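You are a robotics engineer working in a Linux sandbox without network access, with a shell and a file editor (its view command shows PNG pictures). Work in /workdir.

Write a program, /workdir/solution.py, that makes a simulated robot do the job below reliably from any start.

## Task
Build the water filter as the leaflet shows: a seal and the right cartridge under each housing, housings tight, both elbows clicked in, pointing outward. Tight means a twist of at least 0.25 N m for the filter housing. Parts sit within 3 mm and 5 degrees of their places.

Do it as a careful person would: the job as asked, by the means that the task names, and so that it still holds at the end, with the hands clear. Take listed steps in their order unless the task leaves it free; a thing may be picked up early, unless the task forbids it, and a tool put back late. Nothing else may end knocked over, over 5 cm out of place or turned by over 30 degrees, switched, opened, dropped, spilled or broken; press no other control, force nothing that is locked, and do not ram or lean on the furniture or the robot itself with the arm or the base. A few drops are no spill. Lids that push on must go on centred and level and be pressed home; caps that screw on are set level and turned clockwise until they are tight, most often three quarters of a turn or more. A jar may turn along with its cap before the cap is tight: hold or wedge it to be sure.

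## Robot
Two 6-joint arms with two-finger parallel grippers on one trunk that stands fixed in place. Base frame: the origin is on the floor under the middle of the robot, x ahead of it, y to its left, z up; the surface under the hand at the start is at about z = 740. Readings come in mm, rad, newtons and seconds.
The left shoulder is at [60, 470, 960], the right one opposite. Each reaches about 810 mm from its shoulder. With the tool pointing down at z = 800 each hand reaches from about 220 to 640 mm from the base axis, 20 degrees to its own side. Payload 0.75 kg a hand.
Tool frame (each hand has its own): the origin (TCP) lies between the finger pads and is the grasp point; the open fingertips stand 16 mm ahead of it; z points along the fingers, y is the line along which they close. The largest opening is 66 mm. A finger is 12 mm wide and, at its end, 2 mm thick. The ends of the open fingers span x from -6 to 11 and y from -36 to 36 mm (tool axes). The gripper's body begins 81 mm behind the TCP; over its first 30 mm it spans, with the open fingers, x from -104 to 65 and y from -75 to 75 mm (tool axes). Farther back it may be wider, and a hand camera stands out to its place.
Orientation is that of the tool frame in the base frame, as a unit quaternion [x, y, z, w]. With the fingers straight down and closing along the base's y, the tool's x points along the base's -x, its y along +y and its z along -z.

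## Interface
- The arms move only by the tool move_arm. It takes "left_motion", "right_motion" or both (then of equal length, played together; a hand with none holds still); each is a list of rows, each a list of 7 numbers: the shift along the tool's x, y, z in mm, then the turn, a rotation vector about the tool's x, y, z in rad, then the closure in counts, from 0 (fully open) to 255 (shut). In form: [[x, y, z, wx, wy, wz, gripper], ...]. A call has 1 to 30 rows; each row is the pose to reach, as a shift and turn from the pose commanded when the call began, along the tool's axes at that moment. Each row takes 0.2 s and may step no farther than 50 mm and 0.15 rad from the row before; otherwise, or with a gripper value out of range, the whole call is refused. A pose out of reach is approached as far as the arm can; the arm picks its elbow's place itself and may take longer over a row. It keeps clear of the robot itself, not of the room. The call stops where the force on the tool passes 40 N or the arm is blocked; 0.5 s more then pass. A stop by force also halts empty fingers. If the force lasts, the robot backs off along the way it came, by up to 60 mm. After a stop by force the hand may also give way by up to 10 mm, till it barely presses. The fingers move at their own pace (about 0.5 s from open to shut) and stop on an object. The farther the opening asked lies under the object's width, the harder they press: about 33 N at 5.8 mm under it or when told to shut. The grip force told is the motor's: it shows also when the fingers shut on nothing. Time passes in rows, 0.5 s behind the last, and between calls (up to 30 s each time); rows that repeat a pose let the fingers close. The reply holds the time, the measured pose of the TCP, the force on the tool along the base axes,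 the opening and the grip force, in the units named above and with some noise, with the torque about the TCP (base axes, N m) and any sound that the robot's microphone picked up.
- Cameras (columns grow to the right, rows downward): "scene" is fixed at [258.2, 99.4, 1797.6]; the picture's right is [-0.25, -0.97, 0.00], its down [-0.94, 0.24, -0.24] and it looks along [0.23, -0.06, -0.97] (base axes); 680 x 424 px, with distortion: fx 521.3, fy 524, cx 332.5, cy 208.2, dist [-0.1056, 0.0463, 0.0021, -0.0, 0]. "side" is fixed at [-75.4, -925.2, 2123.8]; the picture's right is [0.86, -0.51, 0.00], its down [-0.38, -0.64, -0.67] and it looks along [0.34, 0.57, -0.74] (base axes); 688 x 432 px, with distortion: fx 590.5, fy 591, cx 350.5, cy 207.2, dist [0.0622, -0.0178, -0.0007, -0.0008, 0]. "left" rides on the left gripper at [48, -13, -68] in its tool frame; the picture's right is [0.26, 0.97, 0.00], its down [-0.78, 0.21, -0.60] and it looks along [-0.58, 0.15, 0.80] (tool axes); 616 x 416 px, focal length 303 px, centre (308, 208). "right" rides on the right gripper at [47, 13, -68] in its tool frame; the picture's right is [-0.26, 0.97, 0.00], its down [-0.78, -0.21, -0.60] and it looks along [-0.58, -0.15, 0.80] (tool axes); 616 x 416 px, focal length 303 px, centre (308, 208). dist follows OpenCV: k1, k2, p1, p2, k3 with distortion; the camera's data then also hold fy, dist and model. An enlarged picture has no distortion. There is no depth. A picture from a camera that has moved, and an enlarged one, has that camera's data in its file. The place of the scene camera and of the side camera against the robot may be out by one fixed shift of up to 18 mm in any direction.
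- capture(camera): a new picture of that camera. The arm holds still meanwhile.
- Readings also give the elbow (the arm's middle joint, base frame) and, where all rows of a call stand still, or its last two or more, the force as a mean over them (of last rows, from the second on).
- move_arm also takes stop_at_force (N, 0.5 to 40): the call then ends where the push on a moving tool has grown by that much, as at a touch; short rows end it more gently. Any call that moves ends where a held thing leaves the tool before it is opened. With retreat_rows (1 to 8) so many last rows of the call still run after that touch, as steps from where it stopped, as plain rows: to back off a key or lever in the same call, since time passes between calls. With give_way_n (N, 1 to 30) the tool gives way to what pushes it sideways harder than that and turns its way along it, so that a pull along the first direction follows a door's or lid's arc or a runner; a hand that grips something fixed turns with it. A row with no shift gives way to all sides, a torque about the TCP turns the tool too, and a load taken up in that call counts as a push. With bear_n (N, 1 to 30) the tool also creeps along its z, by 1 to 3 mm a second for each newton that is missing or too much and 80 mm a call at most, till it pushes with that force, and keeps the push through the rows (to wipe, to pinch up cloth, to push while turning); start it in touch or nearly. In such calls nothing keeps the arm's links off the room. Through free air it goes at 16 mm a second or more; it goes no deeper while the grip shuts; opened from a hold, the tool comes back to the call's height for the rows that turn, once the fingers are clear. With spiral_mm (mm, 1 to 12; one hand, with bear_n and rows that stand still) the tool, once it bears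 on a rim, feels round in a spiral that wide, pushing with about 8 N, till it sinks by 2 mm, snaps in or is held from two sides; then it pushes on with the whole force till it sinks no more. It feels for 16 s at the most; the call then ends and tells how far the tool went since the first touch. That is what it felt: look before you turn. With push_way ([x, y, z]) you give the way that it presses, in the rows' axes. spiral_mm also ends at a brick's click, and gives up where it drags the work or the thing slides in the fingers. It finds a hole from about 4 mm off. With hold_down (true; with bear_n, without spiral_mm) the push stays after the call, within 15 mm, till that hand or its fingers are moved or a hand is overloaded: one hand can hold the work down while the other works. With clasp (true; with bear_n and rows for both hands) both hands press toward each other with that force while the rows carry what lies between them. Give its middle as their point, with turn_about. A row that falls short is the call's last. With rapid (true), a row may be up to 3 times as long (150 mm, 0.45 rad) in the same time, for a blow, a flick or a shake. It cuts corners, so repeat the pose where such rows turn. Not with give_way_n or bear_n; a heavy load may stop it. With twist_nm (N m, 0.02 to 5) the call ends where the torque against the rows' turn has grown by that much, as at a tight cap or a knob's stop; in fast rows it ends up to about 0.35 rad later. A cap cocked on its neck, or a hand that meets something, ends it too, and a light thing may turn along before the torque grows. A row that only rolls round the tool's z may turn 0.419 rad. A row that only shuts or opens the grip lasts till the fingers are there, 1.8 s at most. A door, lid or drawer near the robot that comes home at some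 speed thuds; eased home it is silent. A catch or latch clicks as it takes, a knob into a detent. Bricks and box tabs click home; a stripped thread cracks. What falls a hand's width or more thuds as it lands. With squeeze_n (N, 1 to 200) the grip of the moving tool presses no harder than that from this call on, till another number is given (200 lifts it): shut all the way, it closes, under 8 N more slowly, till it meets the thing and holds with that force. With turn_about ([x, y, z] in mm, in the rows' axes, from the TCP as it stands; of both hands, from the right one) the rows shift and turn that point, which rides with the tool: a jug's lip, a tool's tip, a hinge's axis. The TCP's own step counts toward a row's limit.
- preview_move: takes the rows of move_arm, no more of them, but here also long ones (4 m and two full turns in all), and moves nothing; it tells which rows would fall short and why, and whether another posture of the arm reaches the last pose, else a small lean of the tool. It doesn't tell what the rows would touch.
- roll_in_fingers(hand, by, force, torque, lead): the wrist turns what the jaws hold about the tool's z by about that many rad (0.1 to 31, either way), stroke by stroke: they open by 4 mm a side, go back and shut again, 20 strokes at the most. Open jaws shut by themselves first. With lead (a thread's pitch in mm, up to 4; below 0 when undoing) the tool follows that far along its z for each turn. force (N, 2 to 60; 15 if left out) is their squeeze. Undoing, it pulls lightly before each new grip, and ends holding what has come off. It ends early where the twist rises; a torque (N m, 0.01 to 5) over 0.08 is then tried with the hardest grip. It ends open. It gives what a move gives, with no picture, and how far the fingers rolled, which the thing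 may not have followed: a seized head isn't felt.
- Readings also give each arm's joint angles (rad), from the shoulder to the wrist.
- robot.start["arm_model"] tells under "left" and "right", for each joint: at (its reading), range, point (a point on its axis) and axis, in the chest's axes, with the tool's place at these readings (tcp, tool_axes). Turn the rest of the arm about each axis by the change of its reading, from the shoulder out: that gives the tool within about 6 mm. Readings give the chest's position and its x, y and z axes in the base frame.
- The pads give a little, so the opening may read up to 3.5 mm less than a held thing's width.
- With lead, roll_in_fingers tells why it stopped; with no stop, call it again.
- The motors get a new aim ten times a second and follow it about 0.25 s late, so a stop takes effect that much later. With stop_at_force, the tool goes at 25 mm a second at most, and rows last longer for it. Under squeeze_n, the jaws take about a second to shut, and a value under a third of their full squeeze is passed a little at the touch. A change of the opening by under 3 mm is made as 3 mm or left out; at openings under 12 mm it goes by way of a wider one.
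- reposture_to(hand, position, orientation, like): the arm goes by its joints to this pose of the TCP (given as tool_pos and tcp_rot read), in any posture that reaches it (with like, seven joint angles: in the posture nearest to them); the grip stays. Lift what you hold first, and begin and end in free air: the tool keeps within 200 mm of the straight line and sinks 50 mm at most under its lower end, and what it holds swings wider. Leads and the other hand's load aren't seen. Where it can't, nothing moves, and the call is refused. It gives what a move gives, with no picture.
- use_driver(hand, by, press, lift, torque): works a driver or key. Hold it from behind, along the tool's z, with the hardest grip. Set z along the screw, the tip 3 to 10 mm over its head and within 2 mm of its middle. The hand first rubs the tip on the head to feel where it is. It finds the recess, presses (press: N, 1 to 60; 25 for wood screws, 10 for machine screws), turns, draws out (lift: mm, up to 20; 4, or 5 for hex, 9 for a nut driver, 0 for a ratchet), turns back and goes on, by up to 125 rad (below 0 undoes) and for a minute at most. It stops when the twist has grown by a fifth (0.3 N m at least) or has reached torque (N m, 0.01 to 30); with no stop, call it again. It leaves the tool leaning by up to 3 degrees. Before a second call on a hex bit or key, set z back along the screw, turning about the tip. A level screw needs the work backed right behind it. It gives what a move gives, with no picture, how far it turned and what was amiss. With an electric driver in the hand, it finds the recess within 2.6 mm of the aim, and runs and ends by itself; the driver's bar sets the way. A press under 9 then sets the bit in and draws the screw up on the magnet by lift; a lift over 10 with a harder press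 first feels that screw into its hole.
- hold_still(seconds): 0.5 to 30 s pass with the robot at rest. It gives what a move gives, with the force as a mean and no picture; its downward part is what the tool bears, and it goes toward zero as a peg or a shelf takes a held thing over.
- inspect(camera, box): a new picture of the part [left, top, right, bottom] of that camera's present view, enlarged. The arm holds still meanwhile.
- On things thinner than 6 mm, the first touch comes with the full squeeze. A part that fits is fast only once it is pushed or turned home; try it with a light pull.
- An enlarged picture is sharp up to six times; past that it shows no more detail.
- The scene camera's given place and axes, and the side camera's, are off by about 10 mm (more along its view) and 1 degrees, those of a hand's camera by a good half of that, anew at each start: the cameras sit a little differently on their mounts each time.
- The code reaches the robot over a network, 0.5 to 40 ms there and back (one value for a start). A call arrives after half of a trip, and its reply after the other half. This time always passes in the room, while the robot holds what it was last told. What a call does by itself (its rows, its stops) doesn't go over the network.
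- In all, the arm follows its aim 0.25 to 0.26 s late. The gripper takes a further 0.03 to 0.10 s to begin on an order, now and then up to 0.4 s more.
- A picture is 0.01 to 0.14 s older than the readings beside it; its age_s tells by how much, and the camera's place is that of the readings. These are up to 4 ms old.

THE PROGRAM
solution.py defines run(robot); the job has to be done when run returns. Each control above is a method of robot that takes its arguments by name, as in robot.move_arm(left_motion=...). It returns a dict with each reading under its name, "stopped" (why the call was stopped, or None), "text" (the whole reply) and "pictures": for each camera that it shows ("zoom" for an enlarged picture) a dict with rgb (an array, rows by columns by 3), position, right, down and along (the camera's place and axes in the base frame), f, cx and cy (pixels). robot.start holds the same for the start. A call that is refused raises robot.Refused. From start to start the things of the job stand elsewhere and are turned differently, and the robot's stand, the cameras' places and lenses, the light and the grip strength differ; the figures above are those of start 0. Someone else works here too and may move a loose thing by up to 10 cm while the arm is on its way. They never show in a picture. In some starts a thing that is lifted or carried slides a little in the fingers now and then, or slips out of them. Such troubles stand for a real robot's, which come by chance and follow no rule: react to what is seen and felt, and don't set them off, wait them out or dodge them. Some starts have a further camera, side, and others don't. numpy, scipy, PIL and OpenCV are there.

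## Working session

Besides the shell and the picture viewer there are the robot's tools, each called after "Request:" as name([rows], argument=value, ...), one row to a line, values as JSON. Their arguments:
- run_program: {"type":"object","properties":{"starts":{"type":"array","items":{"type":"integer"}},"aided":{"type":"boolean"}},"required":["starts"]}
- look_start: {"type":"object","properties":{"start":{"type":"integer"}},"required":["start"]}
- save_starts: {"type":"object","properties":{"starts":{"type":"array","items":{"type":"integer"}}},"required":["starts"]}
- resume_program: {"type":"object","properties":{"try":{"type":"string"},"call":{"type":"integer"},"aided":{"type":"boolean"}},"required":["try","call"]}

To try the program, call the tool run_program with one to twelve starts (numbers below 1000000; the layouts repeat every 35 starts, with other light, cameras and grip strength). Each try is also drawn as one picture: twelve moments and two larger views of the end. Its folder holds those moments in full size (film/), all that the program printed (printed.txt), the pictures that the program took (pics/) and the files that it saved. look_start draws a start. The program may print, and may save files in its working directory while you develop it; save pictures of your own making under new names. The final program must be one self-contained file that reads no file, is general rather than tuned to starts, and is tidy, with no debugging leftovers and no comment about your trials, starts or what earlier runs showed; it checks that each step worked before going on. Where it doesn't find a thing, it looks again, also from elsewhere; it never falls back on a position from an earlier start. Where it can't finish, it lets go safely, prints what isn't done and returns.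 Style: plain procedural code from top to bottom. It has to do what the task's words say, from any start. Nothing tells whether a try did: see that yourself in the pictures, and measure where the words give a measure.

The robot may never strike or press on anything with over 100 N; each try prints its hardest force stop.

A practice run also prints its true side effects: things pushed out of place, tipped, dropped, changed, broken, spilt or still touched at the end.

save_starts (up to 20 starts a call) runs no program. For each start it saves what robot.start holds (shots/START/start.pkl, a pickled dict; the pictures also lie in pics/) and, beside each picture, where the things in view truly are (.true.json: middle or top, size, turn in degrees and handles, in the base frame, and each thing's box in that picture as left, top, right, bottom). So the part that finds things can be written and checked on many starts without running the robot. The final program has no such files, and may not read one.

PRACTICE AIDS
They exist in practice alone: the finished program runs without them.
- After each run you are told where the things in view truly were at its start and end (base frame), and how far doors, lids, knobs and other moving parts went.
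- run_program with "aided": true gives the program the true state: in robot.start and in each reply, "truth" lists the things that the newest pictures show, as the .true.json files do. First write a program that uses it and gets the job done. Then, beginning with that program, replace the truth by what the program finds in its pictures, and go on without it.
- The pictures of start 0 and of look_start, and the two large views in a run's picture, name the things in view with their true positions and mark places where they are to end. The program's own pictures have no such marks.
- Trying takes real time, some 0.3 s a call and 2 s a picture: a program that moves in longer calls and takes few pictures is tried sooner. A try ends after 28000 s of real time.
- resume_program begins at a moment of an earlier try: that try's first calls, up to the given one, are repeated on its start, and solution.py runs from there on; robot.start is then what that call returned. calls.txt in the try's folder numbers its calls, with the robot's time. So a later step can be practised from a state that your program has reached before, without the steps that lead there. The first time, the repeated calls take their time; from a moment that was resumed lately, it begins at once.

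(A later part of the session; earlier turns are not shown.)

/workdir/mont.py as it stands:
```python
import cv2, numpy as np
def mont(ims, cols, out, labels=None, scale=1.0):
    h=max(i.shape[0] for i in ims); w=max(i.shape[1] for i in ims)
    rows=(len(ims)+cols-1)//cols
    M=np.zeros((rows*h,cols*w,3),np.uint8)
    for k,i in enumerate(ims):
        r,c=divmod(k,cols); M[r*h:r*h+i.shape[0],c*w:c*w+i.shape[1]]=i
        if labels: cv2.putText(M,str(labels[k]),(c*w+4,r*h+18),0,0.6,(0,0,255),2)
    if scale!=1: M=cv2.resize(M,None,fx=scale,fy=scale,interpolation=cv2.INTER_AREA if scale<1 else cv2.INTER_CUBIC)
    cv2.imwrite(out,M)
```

View /workdir/v/m.jpg

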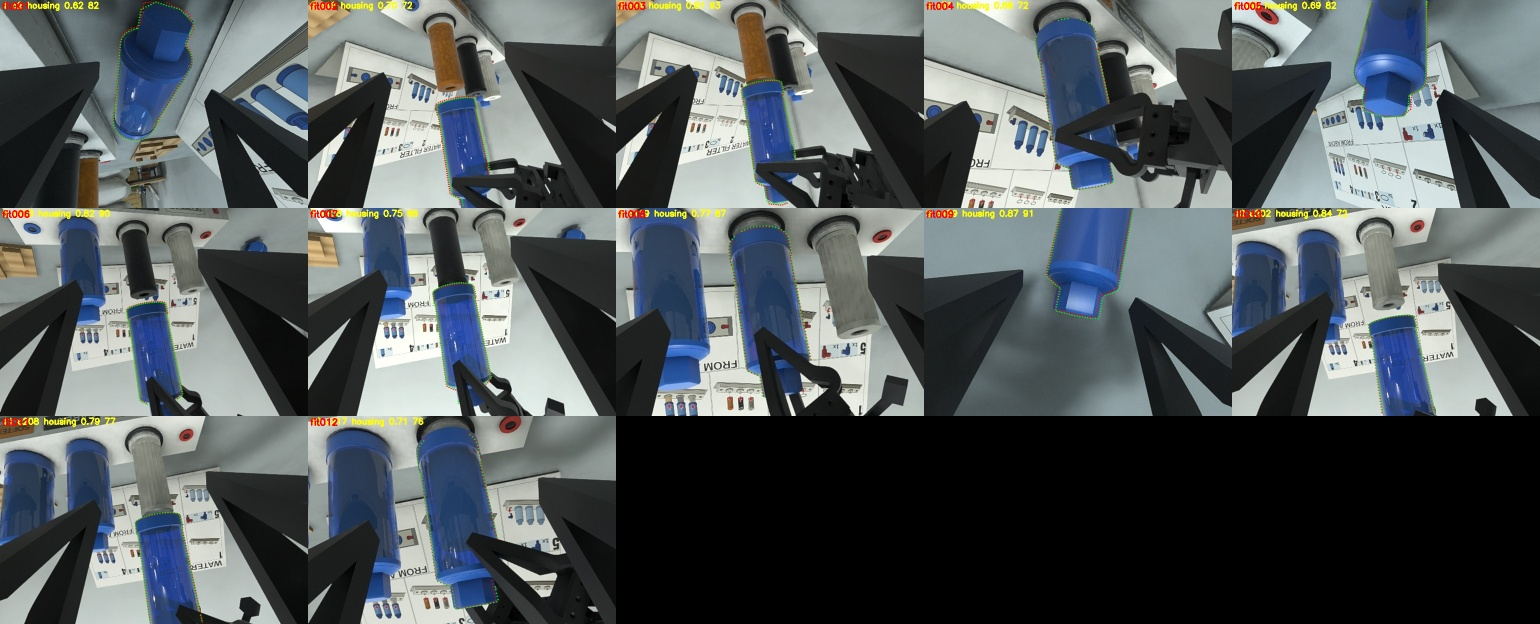

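```bash
cd /workdir && ls -la . src && wc -l src/*.py && cat hooks.py dv.py solution.py
```

```text
.:
total 109756
drwxr-xr-x  9 agent agent      4096 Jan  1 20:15 .
drwxr-xr-x 22 root  root       4096 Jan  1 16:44 ..
drwxr-xr-x  2 agent agent      4096 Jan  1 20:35 __pycache__
-rw-r--r--  1 agent agent    250708 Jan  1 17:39 cal1.pkl
-rw-r--r--  1 agent agent       712 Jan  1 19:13 dv.py
-rw-r--r--  1 agent agent     13365 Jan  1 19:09 fing.pkl
-rw-r--r--  1 agent agent      5422 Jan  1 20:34 hooks.py
-rw-r--r--  1 agent agent      4618 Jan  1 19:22 j.pkl
-rw-r--r--  1 agent agent      2869 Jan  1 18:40 k2.py
-rw-r--r--  1 agent agent      2606 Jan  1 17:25 kin.py
-rw-r--r--  1 agent agent       541 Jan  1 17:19 mont.py
drwxr-xr-x  2 agent agent      4096 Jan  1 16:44 pics
drwxr-xr-x 29 agent agent      4096 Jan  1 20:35 runs
-rw-r--r--  1 agent agent       328 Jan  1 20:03 sh.py
drwxr-xr-x 42 agent agent      4096 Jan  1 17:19 shots
-rw-r--r--  1 agent agent      2394 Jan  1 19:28 sim.py
-rw-r--r--  1 agent agent       887 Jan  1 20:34 solution.py
drwxr-xr-x  2 agent agent      4096 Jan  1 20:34 src
drwxr-xr-x  3 agent agent      4096 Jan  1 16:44 start0
-rw-r--r--  1 agent agent       633 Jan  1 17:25 t1.py
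-rw-r--r--  1 agent agent      2441 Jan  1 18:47 t10.py
-rw-r--r--  1 agent agent      1252 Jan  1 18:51 t11.py
-rw-r--r--  1 agent agent      2926 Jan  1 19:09 t12.py
-rw-r--r--  1 agent agent      1315 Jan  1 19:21 t13.py
-rw-r--r--  1 agent agent      1303 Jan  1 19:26 t14.py
-rw-r--r--  1 agent agent       511 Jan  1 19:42 t15.py
-rw-r--r--  1 agent agent       423 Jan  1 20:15 t16.py
-rw-r--r--  1 agent agent       220 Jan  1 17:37 t2.py
-rw-r--r--  1 agent agent       962 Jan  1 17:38 t3.py
-rw-r--r--  1 agent agent       816 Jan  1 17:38 t4.py
-rw-r--r--  1 agent agent      1859 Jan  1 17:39 t5.py
-rw-r--r--  1 agent agent      2678 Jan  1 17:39 t6.py
-rw-r--r--  1 agent agent      1007 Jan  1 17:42 t7.py
-rw-r--r--  1 agent agent      2048 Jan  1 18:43 t8.py
-rw-r--r--  1 agent agent      1287 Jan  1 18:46 t9.py
-rw-r--r--  1 agent agent       944 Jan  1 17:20 tab.py
drwxr-xr-x  2 agent agent      4096 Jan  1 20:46 v
-rw-r--r--  1 agent agent 111953899 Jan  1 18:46 v8.pkl
-rw-r--r--  1 agent agent      4763 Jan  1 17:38 vis.py

src:
total 92
drwxr-xr-x 2 agent agent  4096 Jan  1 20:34 .
drwxr-xr-x 9 agent agent  4096 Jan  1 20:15 ..
-rw-r--r-- 1 agent agent  2890 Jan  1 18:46 10_geom.py
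-rw-r--r-- 1 agent agent  8410 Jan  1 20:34 20_arm.py
-rw-r--r-- 1 agent agent 12278 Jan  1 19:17 30_vision.py
-rw-r--r-- 1 agent agent  1764 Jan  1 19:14 35_pictures.py
-rw-r--r-- 1 agent agent  8693 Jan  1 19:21 40_things.py
-rw-r--r-- 1 agent agent  7584 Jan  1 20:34 50_room.py
-rw-r--r-- 1 agent agent  6135 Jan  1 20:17 60_calibration.py
-rw-r--r-- 1 agent agent  2319 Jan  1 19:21 65_survey.py
-rw-r--r-- 1 agent agent  7900 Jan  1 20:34 70_grasps.py
-rw-r--r-- 1 agent agent  7705 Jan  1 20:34 80_handling.py
-rw-r--r-- 1 agent agent  4069 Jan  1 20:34 85_housings.py
  114 src/10_geom.py
  196 src/20_arm.py
  272 src/30_vision.py
   35 src/35_pictures.py
  167 src/40_things.py
  163 src/50_room.py
  133 src/60_calibration.py
   47 src/65_survey.py
  165 src/70_grasps.py
  163 src/80_handling.py
   90 src/85_housings.py
 1545 total
"""dev instrumentation: logs calls, draws fits; save/restore job state for resume_program"""
from dv import *
import dv,time,os
N=dict(calls=0,pic=0); LIMIT=[1500]; TRUTH=[None]
def L(*a):
    with open('log.txt','a') as f: print(*a,file=f)
def tilt(T): return np.degrees(lean(T))
class Proxy:
    def __init__(s,r): s.r=r; s.start=r.start; s.Refused=r.Refused; s.t=0
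    def __getattr__(s,n):
        f=getattr(s.r,n)
        def g(**k):
            N['calls']+=1; assert N['calls']<LIMIT[0]
            r=f(**k); s.t=r.get('time_s',s.t); s.last=r
            if r.get('truth'): TRUTH[0]=r['truth']
            if n=='move_arm':
                extra=[l for l in r['text'].split('\n') if not l.startswith(('left_','right_','chest','time_s')) and l.strip() and 'joints allow' not in l]
                extra=[l for l in extra if l!=r['stopped'] and not l.startswith('stops so')]
                if extra or r['stopped']: L('   #',N['calls'],r['stopped'],extra)
            return r
        return g
def near_truth(kind,T):
    if not TRUTH[0]: return ''
    c={'seal':[0,0,2],'housing':[0,0,71]}.get(kind.name,[8,0,6.15] if 'elbow' in kind.name else [0,0,51]); p=apply(T,c)
    tt=[t for t in TRUTH[0] if kind.name in t['name']]
    if not tt: return ''
    t=min(tt,key=lambda t:norm(np.array(t['centre'])-p)); return f"| est {p} true-est {np.array(t['centre'])-p} tilt {t['tilt']} yaw {t['yaw']}"
def wrapf(name,after):
    f=getattr(dv,name)
    def g(*a,**k):
        r=f(*a,**k); after(r,*a,**k); return r
    setattr(dv,name,g)
def _fit(r,view,kind,poses,moves,prior,cov):
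    N['pic']+=1; im=draw(view,prior,kind.model,col=(0,0,255)); im=draw(view,r.T,kind.model,im)
    cv2.putText(im,f"{N['pic']} c{N['calls']} {kind.name} {r.share:.2f} {r.count}",(4,16),0,.55,(0,255,255),2); cv2.imwrite(f"fit{N['pic']:03d}.jpg",im)
    pickle.dump((Record(**{**vars(view),'rgb':view.rgb.astype(np.uint8),'channels':{},'hidden':None if view.hidden is None else view.hidden.astype(np.float16)}),kind.name,poses,moves,prior,cov,r),open(f"fit{N['pic']:03d}.pkl",'wb'))
    d=difference(r.T,prior); L(f"  fit{N['pic']} c{N['calls']} {kind.name} share {r.share:.2f} n {r.count} moved",apply(r.T,kind.middle)-apply(prior,kind.middle),np.degrees(d[3:]).round(1),'lean %.1f'%tilt(r.T),near_truth(kind,r.T))
VERB=[False]
def install():
    wrapf('fit_near',_fit)
    wrapf('glide',lambda r,job,arm,s,goal,*a,**k:L(f"  glide c{N['calls']} short %.1f"%r,difference(goal,tool(arm))*[1,1,1,57,57,57],'trim',(arm.trim*1e3).round(0)))
    wrapf('correct',lambda r,arm,e:VERB[0] and L("      err",e*[1,1,1,57,57,57],arm.way))
    wrapf('set_opening',lambda r,job,arm,w,**k:L(f"  opening c{N['calls']} {w:.1f} ->",arm.width,job.robot.last[arm.hand+'_grasp_force']))
    wrapf('travel',lambda r,job,arm,g:r or L('  TRAVEL FAILED',arm.hand,g))
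    wrapf('plan',lambda r,job,t,g:L(f"plan c{N['calls']} t{job.robot.t:.0f}",t.kind.name,middle(t),'lean %.0f'%tilt(t.T),r and f"{r.arm.hand} tilt {np.degrees(np.arccos(-r.grasp.T[2,2])):.0f} w {r.grasp.width} roll {r.grasp.T[2,0]>0} cost {r.cost:.1f} to {r.goal.T[:3,3]} final {r.goal.final}"))
    wrapf('close_view',lambda r,job,*a:L(f"  close_view zoom {r.f[0]/303:.1f} manifold share {job.last.share:.2f} n {job.last.count}",difference(job.last.T,job.manifold.T)*[1,1,1,57,57,57]))
    wrapf('look_out',lambda r,job,arm,tg,*a,**k:L(f"  look_out c{N['calls']}",r,(tool(arm)@arm.mount)[:3,3]-tg))
    wrapf('set_down',lambda r,*a:L(f" set_down c{N['calls']}",r))
    wrapf('stroke',lambda r,job,arm,h,n:L(f"  stroke c{N['calls']} {np.degrees(r[0]):.0f} of {6*(n-1)}",r[1],tool(arm)[:3,3]-h.T[:3,3],job.robot.last[arm.hand+'_wrist_torque'],job.robot.last[arm.hand+'_wrist_force']))
    wrapf('twist_on',lambda r,*a:L('  twist',r))
    wrapf('plan_stroke',lambda r,*a:L(' plan_stroke',r and (r[0].hand,round(180-tilt(r[1])),r[1][2,0]>0,r[2])))
    wrapf('screw_on',lambda r,*a:L(f" screw_on c{N['calls']}",r))
    wrapf('pick',lambda r,*a:L(f" pick c{N['calls']}",r))
KINDS={k.name:k for k in PARTS+[BASE,BOARD,LEAFLET]}
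def save(job,tag):
    r,job.robot,job.last=job.robot,None,None
    for t in job.parts+job.fixtures: t.kind=t.kind.name
    pickle.dump((job,r.start),open(f'state_{tag}.pkl','wb')); job.robot=r
    for t in job.parts+job.fixtures: t.kind=KINDS[t.kind]
    L(f"== state {tag} at call {N['calls']}")
def restore(robot,f):
    job,start=pickle.load(open(f,'rb')); job.robot=robot; robot.start=start
    for t in job.parts+job.fixtures: t.kind=KINDS[t.kind]
    for a in job.arms.values(): a.adrift=getattr(a,'adrift',False)
    return job
def prepare(robot):
    job=make_job(robot)
    for arm in job.arms.values(): follow(job,arm,[joints(arm)-[0,.25,0,0,0,0],parked(arm.hand)])
    v=table_view(job); pickle.dump(Record(**{**vars(v),'rgb':v.rgb.astype(np.uint8)}),open('tv.pkl','wb'))
    assert find_manifold(job,v); search(job,v,job.fixtures[1:]+job.parts)
    for arm in job.arms.values():
        assert calibrate_arm(job,arm); park(job,arm)
    L('man',job.manifold.T[:3,3]); return job
def snap(job,point,mm,name,cam='scene'):
    v=as_view(job.robot.start['pictures'][cam],job.scene if cam=='scene' else None); u=project(v,np.array(point,float)); w=mm*v.f[0]/norm(v.T[:3,3]-point)
    z=enlarge(job,cam,np.r_[u-[w,.62*w],u+[w,.62*w]],v.T); cv2.imwrite(name+'.jpg',bgr(z)); return z

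def shot(job,arm,name):
    v=hand_view(job,arm); cv2.imwrite(name+'.jpg',bgr(v)); return v
import sys,glob,pickle,json; sys.path.insert(0,'/workdir')
for _f in sorted(glob.glob('/workdir/src/*.py')): exec(compile(open(_f).read(),_f,'exec'))
from mont import mont
np.set_printoptions(precision=2,suppress=True,linewidth=200)
def bgr(v,z=1): return cv2.resize(np.ascontiguousarray(np.clip(v.rgb,0,255)[:,:,::-1]).astype(np.uint8),None,fx=z,fy=z,interpolation=cv2.INTER_CUBIC)
def draw(v,T,model,im=None,col=(0,255,0),z=1):
    if im is None: im=bgr(v,z)
    _,n,u=outline(v,inv(v.T)@T,model)
    for p in u: cv2.circle(im,tuple(np.round(((p+.5)*z-.5)*16).astype(int)),12,col,-1,cv2.LINE_AA,4)
    return im
def loadpic(f):
    p=json.load(open(f[:-4]+'.json')); p['rgb']=cv2.imread(f)[:,:,::-1]; return p
import sys; sys.path.insert(0,'/workdir')
import hooks,dv
hooks.install()
from hooks import *
from dv import *
def move(job,thing,goal):
    for k in range(4):
        leg=plan(job,thing,goal)
        if pick(job,thing,leg)!='held': continue
        assert set_down(job,leg) is not None
        if leg.goal.final: return leg
        let_go(job,leg.arm,leg.grasp); look_at(job,leg.arm,thing)
def run(robot):
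    LIMIT[0]=600; robot=Proxy(robot); job=restore(robot,'/workdir/runs/017_start0/state_cart.pkl'); M=job.manifold.T
    hs=sorted([p for p in job.parts if p.kind is HOUSING],key=lambda h:middle(h)[1])
    for h,y in zip(hs,(-85,0,85)):
        goal=make_goal(M@pose([0,y,11]),(130,112,10,-5))
        leg=move(job,h,goal); arm=leg.arm
        h.T=goal.T; stroke(job,arm,h,12); let_go(job,arm,leg.grasp); h.T=goal.T
        screw_on(job,h); h.T=M@pose([0,y,4]); save(job,f'h{y}')
```

```bash
cd /workdir && cat src/10_geom.py src/20_arm.py
```

```text
"""Builds the water filter: seals, cartridges, housings and elbows, in the leaflet's order.

Lengths are in mm, angles in rad, poses are 4 x 4 matrices in the base frame. The fixed
manifold serves as the target against which the arms and the cameras are calibrated.
"""
from types import SimpleNamespace as Record

import cv2
import numpy as np
from scipy.spatial.transform import Rotation

# ---------------------------------------------------------------- geometry

UP = np.array([0.0, 0.0, 1.0])


def norm(v):
    return np.linalg.norm(v, axis=-1)


def unit(v):
    v = np.asarray(v, float)
    return v / (norm(v)[..., None] + 1e-12)


def wrap(angle, period=2 * np.pi):
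    return (angle + period / 2) % period - period / 2


def rot(vector):
    return cv2.Rodrigues(np.array(vector, float))[0]


def rotvec(R):
    return Rotation.from_matrix(R).as_rotvec()


def spin(axis, angle):
    """Turn(s) about the x (0), y (1) or z (2) axis."""
    angle = np.asarray(angle, float)
    R = np.zeros(angle.shape + (3, 3))
    i, j = (axis + 1) % 3, (axis + 2) % 3
    R[..., axis, axis] = 1
    R[..., i, i] = R[..., j, j] = np.cos(angle)
    R[..., j, i] = np.sin(angle)
    R[..., i, j] = -np.sin(angle)
    return R


def pose(place=(0, 0, 0), R=np.eye(3)):
    place = np.asarray(place, float)
    T = np.zeros(np.broadcast_shapes(place.shape[:-1], R.shape[:-2]) + (4, 4))
    T[..., :3, :3], T[..., :3, 3], T[..., 3, 3] = R, place, 1
    return T


def inv(T):
    return np.linalg.inv(T)


def twist(x):
    return pose(x[:3], rot(x[3:]))


def untwist(T):
    return np.r_[T[:3, 3], rotvec(T[:3, :3])]


def apply(T, points):
    points = np.asarray(points, float)
    if T.ndim == 2:
        return points @ T[:3, :3].T + T[:3, 3]
    return points @ np.swapaxes(T[..., :3, :3], -1, -2) + T[..., None, :3, 3]


def shifted(T, step):
    T = T.copy()
    T[..., :3, 3] += step
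    return T


def turned(T, R, centre):
    """T turned by R about a point."""
    return pose(centre - R @ centre, R) @ T


def align(a, b):
    """The smallest turn that takes direction a to direction b."""
    axis = np.cross(unit(a), unit(b))
    return rot(unit(axis) * np.arctan2(norm(axis), unit(a) @ unit(b)))


def heading(v):
    return np.arctan2(v[..., 1], v[..., 0])


def lean(T):
    """Angle of a pose's z axis from the vertical."""
    return np.arccos(np.clip(T[..., 2, 2], -1, 1))


def circle(radius, z, n=32):
    a = np.arange(n) * 2 * np.pi / n
    return np.stack([radius * np.cos(a), radius * np.sin(a), np.full(n, float(z))], 1)


def lathe(*profile, n=32):
    """Corner points of a convex body of revolution; the profile lists (radius, z)."""
    return np.concatenate([circle(r, z, n) for r, z in profile])


def cuboid(low, high):
    return np.array([[x, y, z] for x in (low[0], high[0]) for y in (low[1], high[1])
                     for z in (low[2], high[2])], float)


# ---------------------------------------------------------------- arm model

SIDE = {"left": -1.0, "right": 1.0}
UPPER, FORE, HAND, CRANK = 305.853, 300.0, 199.744, 0.19595
JOINT_LOW = np.array([-2.9, -1.7, 0.45, -2.9, 0.33, -2.9])
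JOINT_HIGH = np.array([2.9, 1.15, 2.9, 2.9, 2.08, 2.9])
GIVE = np.array([5.0, 2.6, 2.6, 17.0, 11.0, 30.0]) * 1e-3    # rad per N m
FRICTION = np.array([4.0, 13.0, 6.5, 2.0, 1.2, 5.0]) * 1e-3  # rad that a joint trails by
OPEN = 66.0
DOWN = np.diag([-1.0, 1.0, -1.0])


def shoulder(hand):
    return np.array([60.0, -470.0 * SIDE[hand], 960.0])


def chain(hand, q):
    """Tool pose, elbow, wrist centre and joint axes at the joint angles q."""
    s = SIDE[hand]
    waist = spin(2, s * q[..., 0])
    elbow = shoulder(hand) + UPPER * (waist @ spin(1, q[..., 1] + CRANK))[..., 2]
    forearm = waist @ spin(1, q[..., 1] + q[..., 2] - np.pi / 2)
    wrist = elbow + FORE * forearm[..., 0]
    rolled = forearm @ spin(0, s * q[..., 3])
    R = rolled @ spin(1, q[..., 4]) @ spin(0, s * q[..., 5]) @ spin(1, np.pi / 2)
    axes = np.stack([s * waist[..., 2], waist[..., 1], waist[..., 1], s * forearm[..., 0],
                     rolled[..., 1], s * R[..., 2]], -2)
    return pose(wrist + HAND * R[..., 2], R), elbow, wrist, axes


def forward(hand, q):
    return chain(hand, q)[0]


def inverse(hand, T):
    """Joint angles for tool poses; a pose out of reach gives a straight arm."""
    s = SIDE[hand]
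    wrist = T[..., :3, 3] - HAND * T[..., :3, 2] - shoulder(hand)
    bend = np.arccos(np.clip((norm(wrist) ** 2 - UPPER ** 2 - FORE ** 2) / (2 * UPPER * FORE), -1, 1))
    raised = np.arctan2(norm(wrist[..., :2]), wrist[..., 2])
    q2 = raised - np.arctan2(FORE * np.sin(bend), UPPER + FORE * np.cos(bend)) - CRANK
    q3 = bend + CRANK
    forearm = spin(2, heading(wrist)) @ spin(1, q2 + q3 - np.pi / 2)
    M = np.swapaxes(forearm, -1, -2) @ T[..., :3, :3] @ spin(1, -np.pi / 2)
    return np.stack([s * heading(wrist), q2, q3, s * np.arctan2(M[..., 1, 0], -M[..., 2, 0]),
                     np.arccos(np.clip(M[..., 0, 0], -1, 1)), s * np.arctan2(M[..., 0, 1], M[..., 0, 2])], -1)


def slack(q):
    """How far the joints are from their nearest limit."""
    return np.minimum(q - JOINT_LOW, JOINT_HIGH - q).min(-1)


def jacobian(hand, q):
    T, elbow, wrist, axes = chain(hand, q)
    pivots = np.array([shoulder(hand), shoulder(hand), elbow, wrist, wrist, wrist])
    return np.vstack([np.cross(axes, T[:3, 3] - pivots).T, axes.T])


def weight_torque(hand, q):
    """Torque of the arm's own weight on each joint."""
    T, elbow, wrist, axes = chain(hand, q)
    base = shoulder(hand)
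    masses = [(1, base + 0.7 * (elbow - base), 0.8), (2, elbow + 0.35 * (wrist - elbow), 0.35),
              (3, elbow + 0.85 * (wrist - elbow), 0.45), (4, wrist + 47 * T[:3, 2], 0.15),
              (5, apply(T, [-15, 0, -120]), 0.7)]
    pivots = [base, base, elbow, wrist, wrist, wrist]
    return np.array([axes[i] @ np.cross(sum(kg * (p - pivots[i]) for k, p, kg in masses if k >= i), -9.81e-3 * UP)
                     for i in range(6)])


def tool_axes(tilt, azimuth, roll=0.0):
    """Fingers down, tilted toward the azimuth; without roll the camera is on the lower side."""
    return spin(2, azimuth) @ spin(1, -np.asarray(tilt)) @ DOWN @ spin(2, roll)


def difference(A, B):
    """Shift and turn from pose B to pose A, in base axes."""
    return np.r_[A[:3, 3] - B[:3, 3], rotvec(A[:3, :3] @ B[:3, :3].T)]


# ---------------------------------------------------------------- arm control

def read_arm(arm, reply):
    """Takes over a reply's readings; joint angles and tool pose are merged into one estimate."""
    q = np.array(reply[arm.hand + "_joint angles"])[[0, 1, 3, 4, 5, 6]]
    T = pose(reply[arm.hand + "_tool_pos"], Rotation.from_quat(reply[arm.hand + "_tcp_rot"]).as_matrix())
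    weight = 1 / np.repeat([0.15, 0.0015], 3)
    A = np.vstack([jacobian(arm.hand, q) * weight[:, None], np.eye(6) / 0.0007])
    b = np.r_[difference(T, forward(arm.hand, q)) * weight, np.zeros(6)]
    arm.read = q + np.linalg.lstsq(A, b, rcond=None)[0]
    arm.width = reply[arm.hand + "_gripper_width"]


def make_arm(hand, start):
    arm = Record(hand=hand, offsets=np.zeros(6), way=np.zeros(6), trim=np.zeros(6), closure=0, held=None,
                 hold=None, adrift=False)
    read_arm(arm, start)
    guess_aim(arm)
    return arm


def guess_aim(arm):
    """Takes the arm to be commanded to the pose that holds it where it is."""
    arm.aim = forward(arm.hand, arm.read - GIVE * weight_torque(arm.hand, arm.read) + 0.7 * FRICTION * arm.way)
    arm.trim = np.zeros(6)


def joints(arm):
    return arm.read + arm.offsets


def tool(arm):
    return forward(arm.hand, joints(arm))


def send(job, arm, aims, **options):
    """Plays commanded poses as rows; returns the reply."""
    rows = [[float(x) for x in untwist(inv(arm.aim) @ T)] + [arm.closure] for T in aims]
    reply = job.robot.move_arm(**{arm.hand + "_motion": rows}, **options)
    for each in job.arms.values():
        read_arm(each, reply)
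    arm.aim = aims[-1]
    if reply["stopped"] or "bear_n" in options:
        arm.way, arm.adrift = np.zeros(6), True
        guess_aim(arm)
    return reply


def follow(job, arm, path, pace=1.0, rest=1, trend=np.zeros(6), **options):
    """Leads the joints through the path's postures, allowing for sag and friction.

    A joint with a clear trend is taken to go that way. Returns why the move was stopped, or None.
    """
    orders, before = [inverse(arm.hand, arm.aim)], joints(arm)
    for q in path:
        change = np.where(np.abs(trend) > 0.002, trend, q - before)
        arm.way = np.where(np.abs(change) > 0.0008, np.sign(change), arm.way)
        order = q - arm.offsets - GIVE * weight_torque(arm.hand, q) + FRICTION * arm.way + arm.trim
        order[2] = max(order[2], CRANK + 0.03)
        probes = forward(arm.hand, np.linspace(orders[-1], order, 9))
        steps = np.abs([difference(b, a) for a, b in zip(probes, probes[1:])])
        count = int(8 * max(norm(steps[:, :3]).max() / 44, norm(steps[:, 3:]).max() / 0.135) / pace) + 1
        orders += list(np.linspace(orders[-1], order, max(count, 1 + (len(path) == 1)) + 1)[1:])
        before = q
    aims = list(forward(arm.hand, np.array(orders[1:])))
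    for k in range(0, len(aims), 28):
        last = k + 28 >= len(aims)
        stopped = send(job, arm, aims[k:k + 28] + aims[-1:] * (rest * last), **options)["stopped"]
        if stopped:
            return stopped
    return None


def correct(arm, error):
    """Folds a share of the tool's error (shift and turn) into the arm's trim."""
    weight = np.repeat([1.0, 150.0], 3)
    J = jacobian(arm.hand, joints(arm)) * weight[:, None]
    step = np.linalg.solve(J.T @ J + 15.0 ** 2 * np.eye(6), J.T @ (error * weight * np.repeat([0.4, 0.25], 3)))
    arm.trim = np.clip(arm.trim + step, -0.04, 0.04)


def glide(job, arm, start, goal, step=8.0, stall=5.0, tolerance=None):
    """Goes the straight line from start to goal, step by step, and keeps the tool on it.

    It ends early where the tool stays behind by stall mm: it has met something. With a tolerance,
    it lingers at the goal till the tool is that near to the line. Returns how far it is short of the goal.
    """
    change = difference(goal, start)
    way, count = unit(change[:3]), int(np.ceil(norm(change[:3]) / step))
    trend = (inverse(arm.hand, goal) - inverse(arm.hand, start)) * 8 / norm(change[:3])
    behind = 0.0
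    for k in range(count + 6):
        t = min(k / count, 1)
        trend = trend * ((k <= count) | (np.arange(6) == 1))
        T = pose(start[:3, 3] + t * change[:3], rot(t * change[3:]) @ start[:3, :3])
        stopped = follow(job, arm, [inverse(arm.hand, T)], 0.4, 0, trend)
        error = difference(T, tool(arm))
        ahead = way @ error[:3]
        behind = 0.5 * behind + ahead * (k > 1)
        if stopped or behind > stall or t == 1 and (tolerance is None or norm(error[:3] - ahead * way) < tolerance):
            break
        correct(arm, error)
    return way @ difference(goal, tool(arm))[:3]


def closure_for(width):
    return int(np.clip(round(255 * (1 - width / OPEN)), 0, 255))


def set_opening(job, arm, width, **options):
    """Moves the fingers to this opening while the arm stands still."""
    arm.closure = closure_for(width)
    send(job, arm, [arm.aim] * 3, **options)
```

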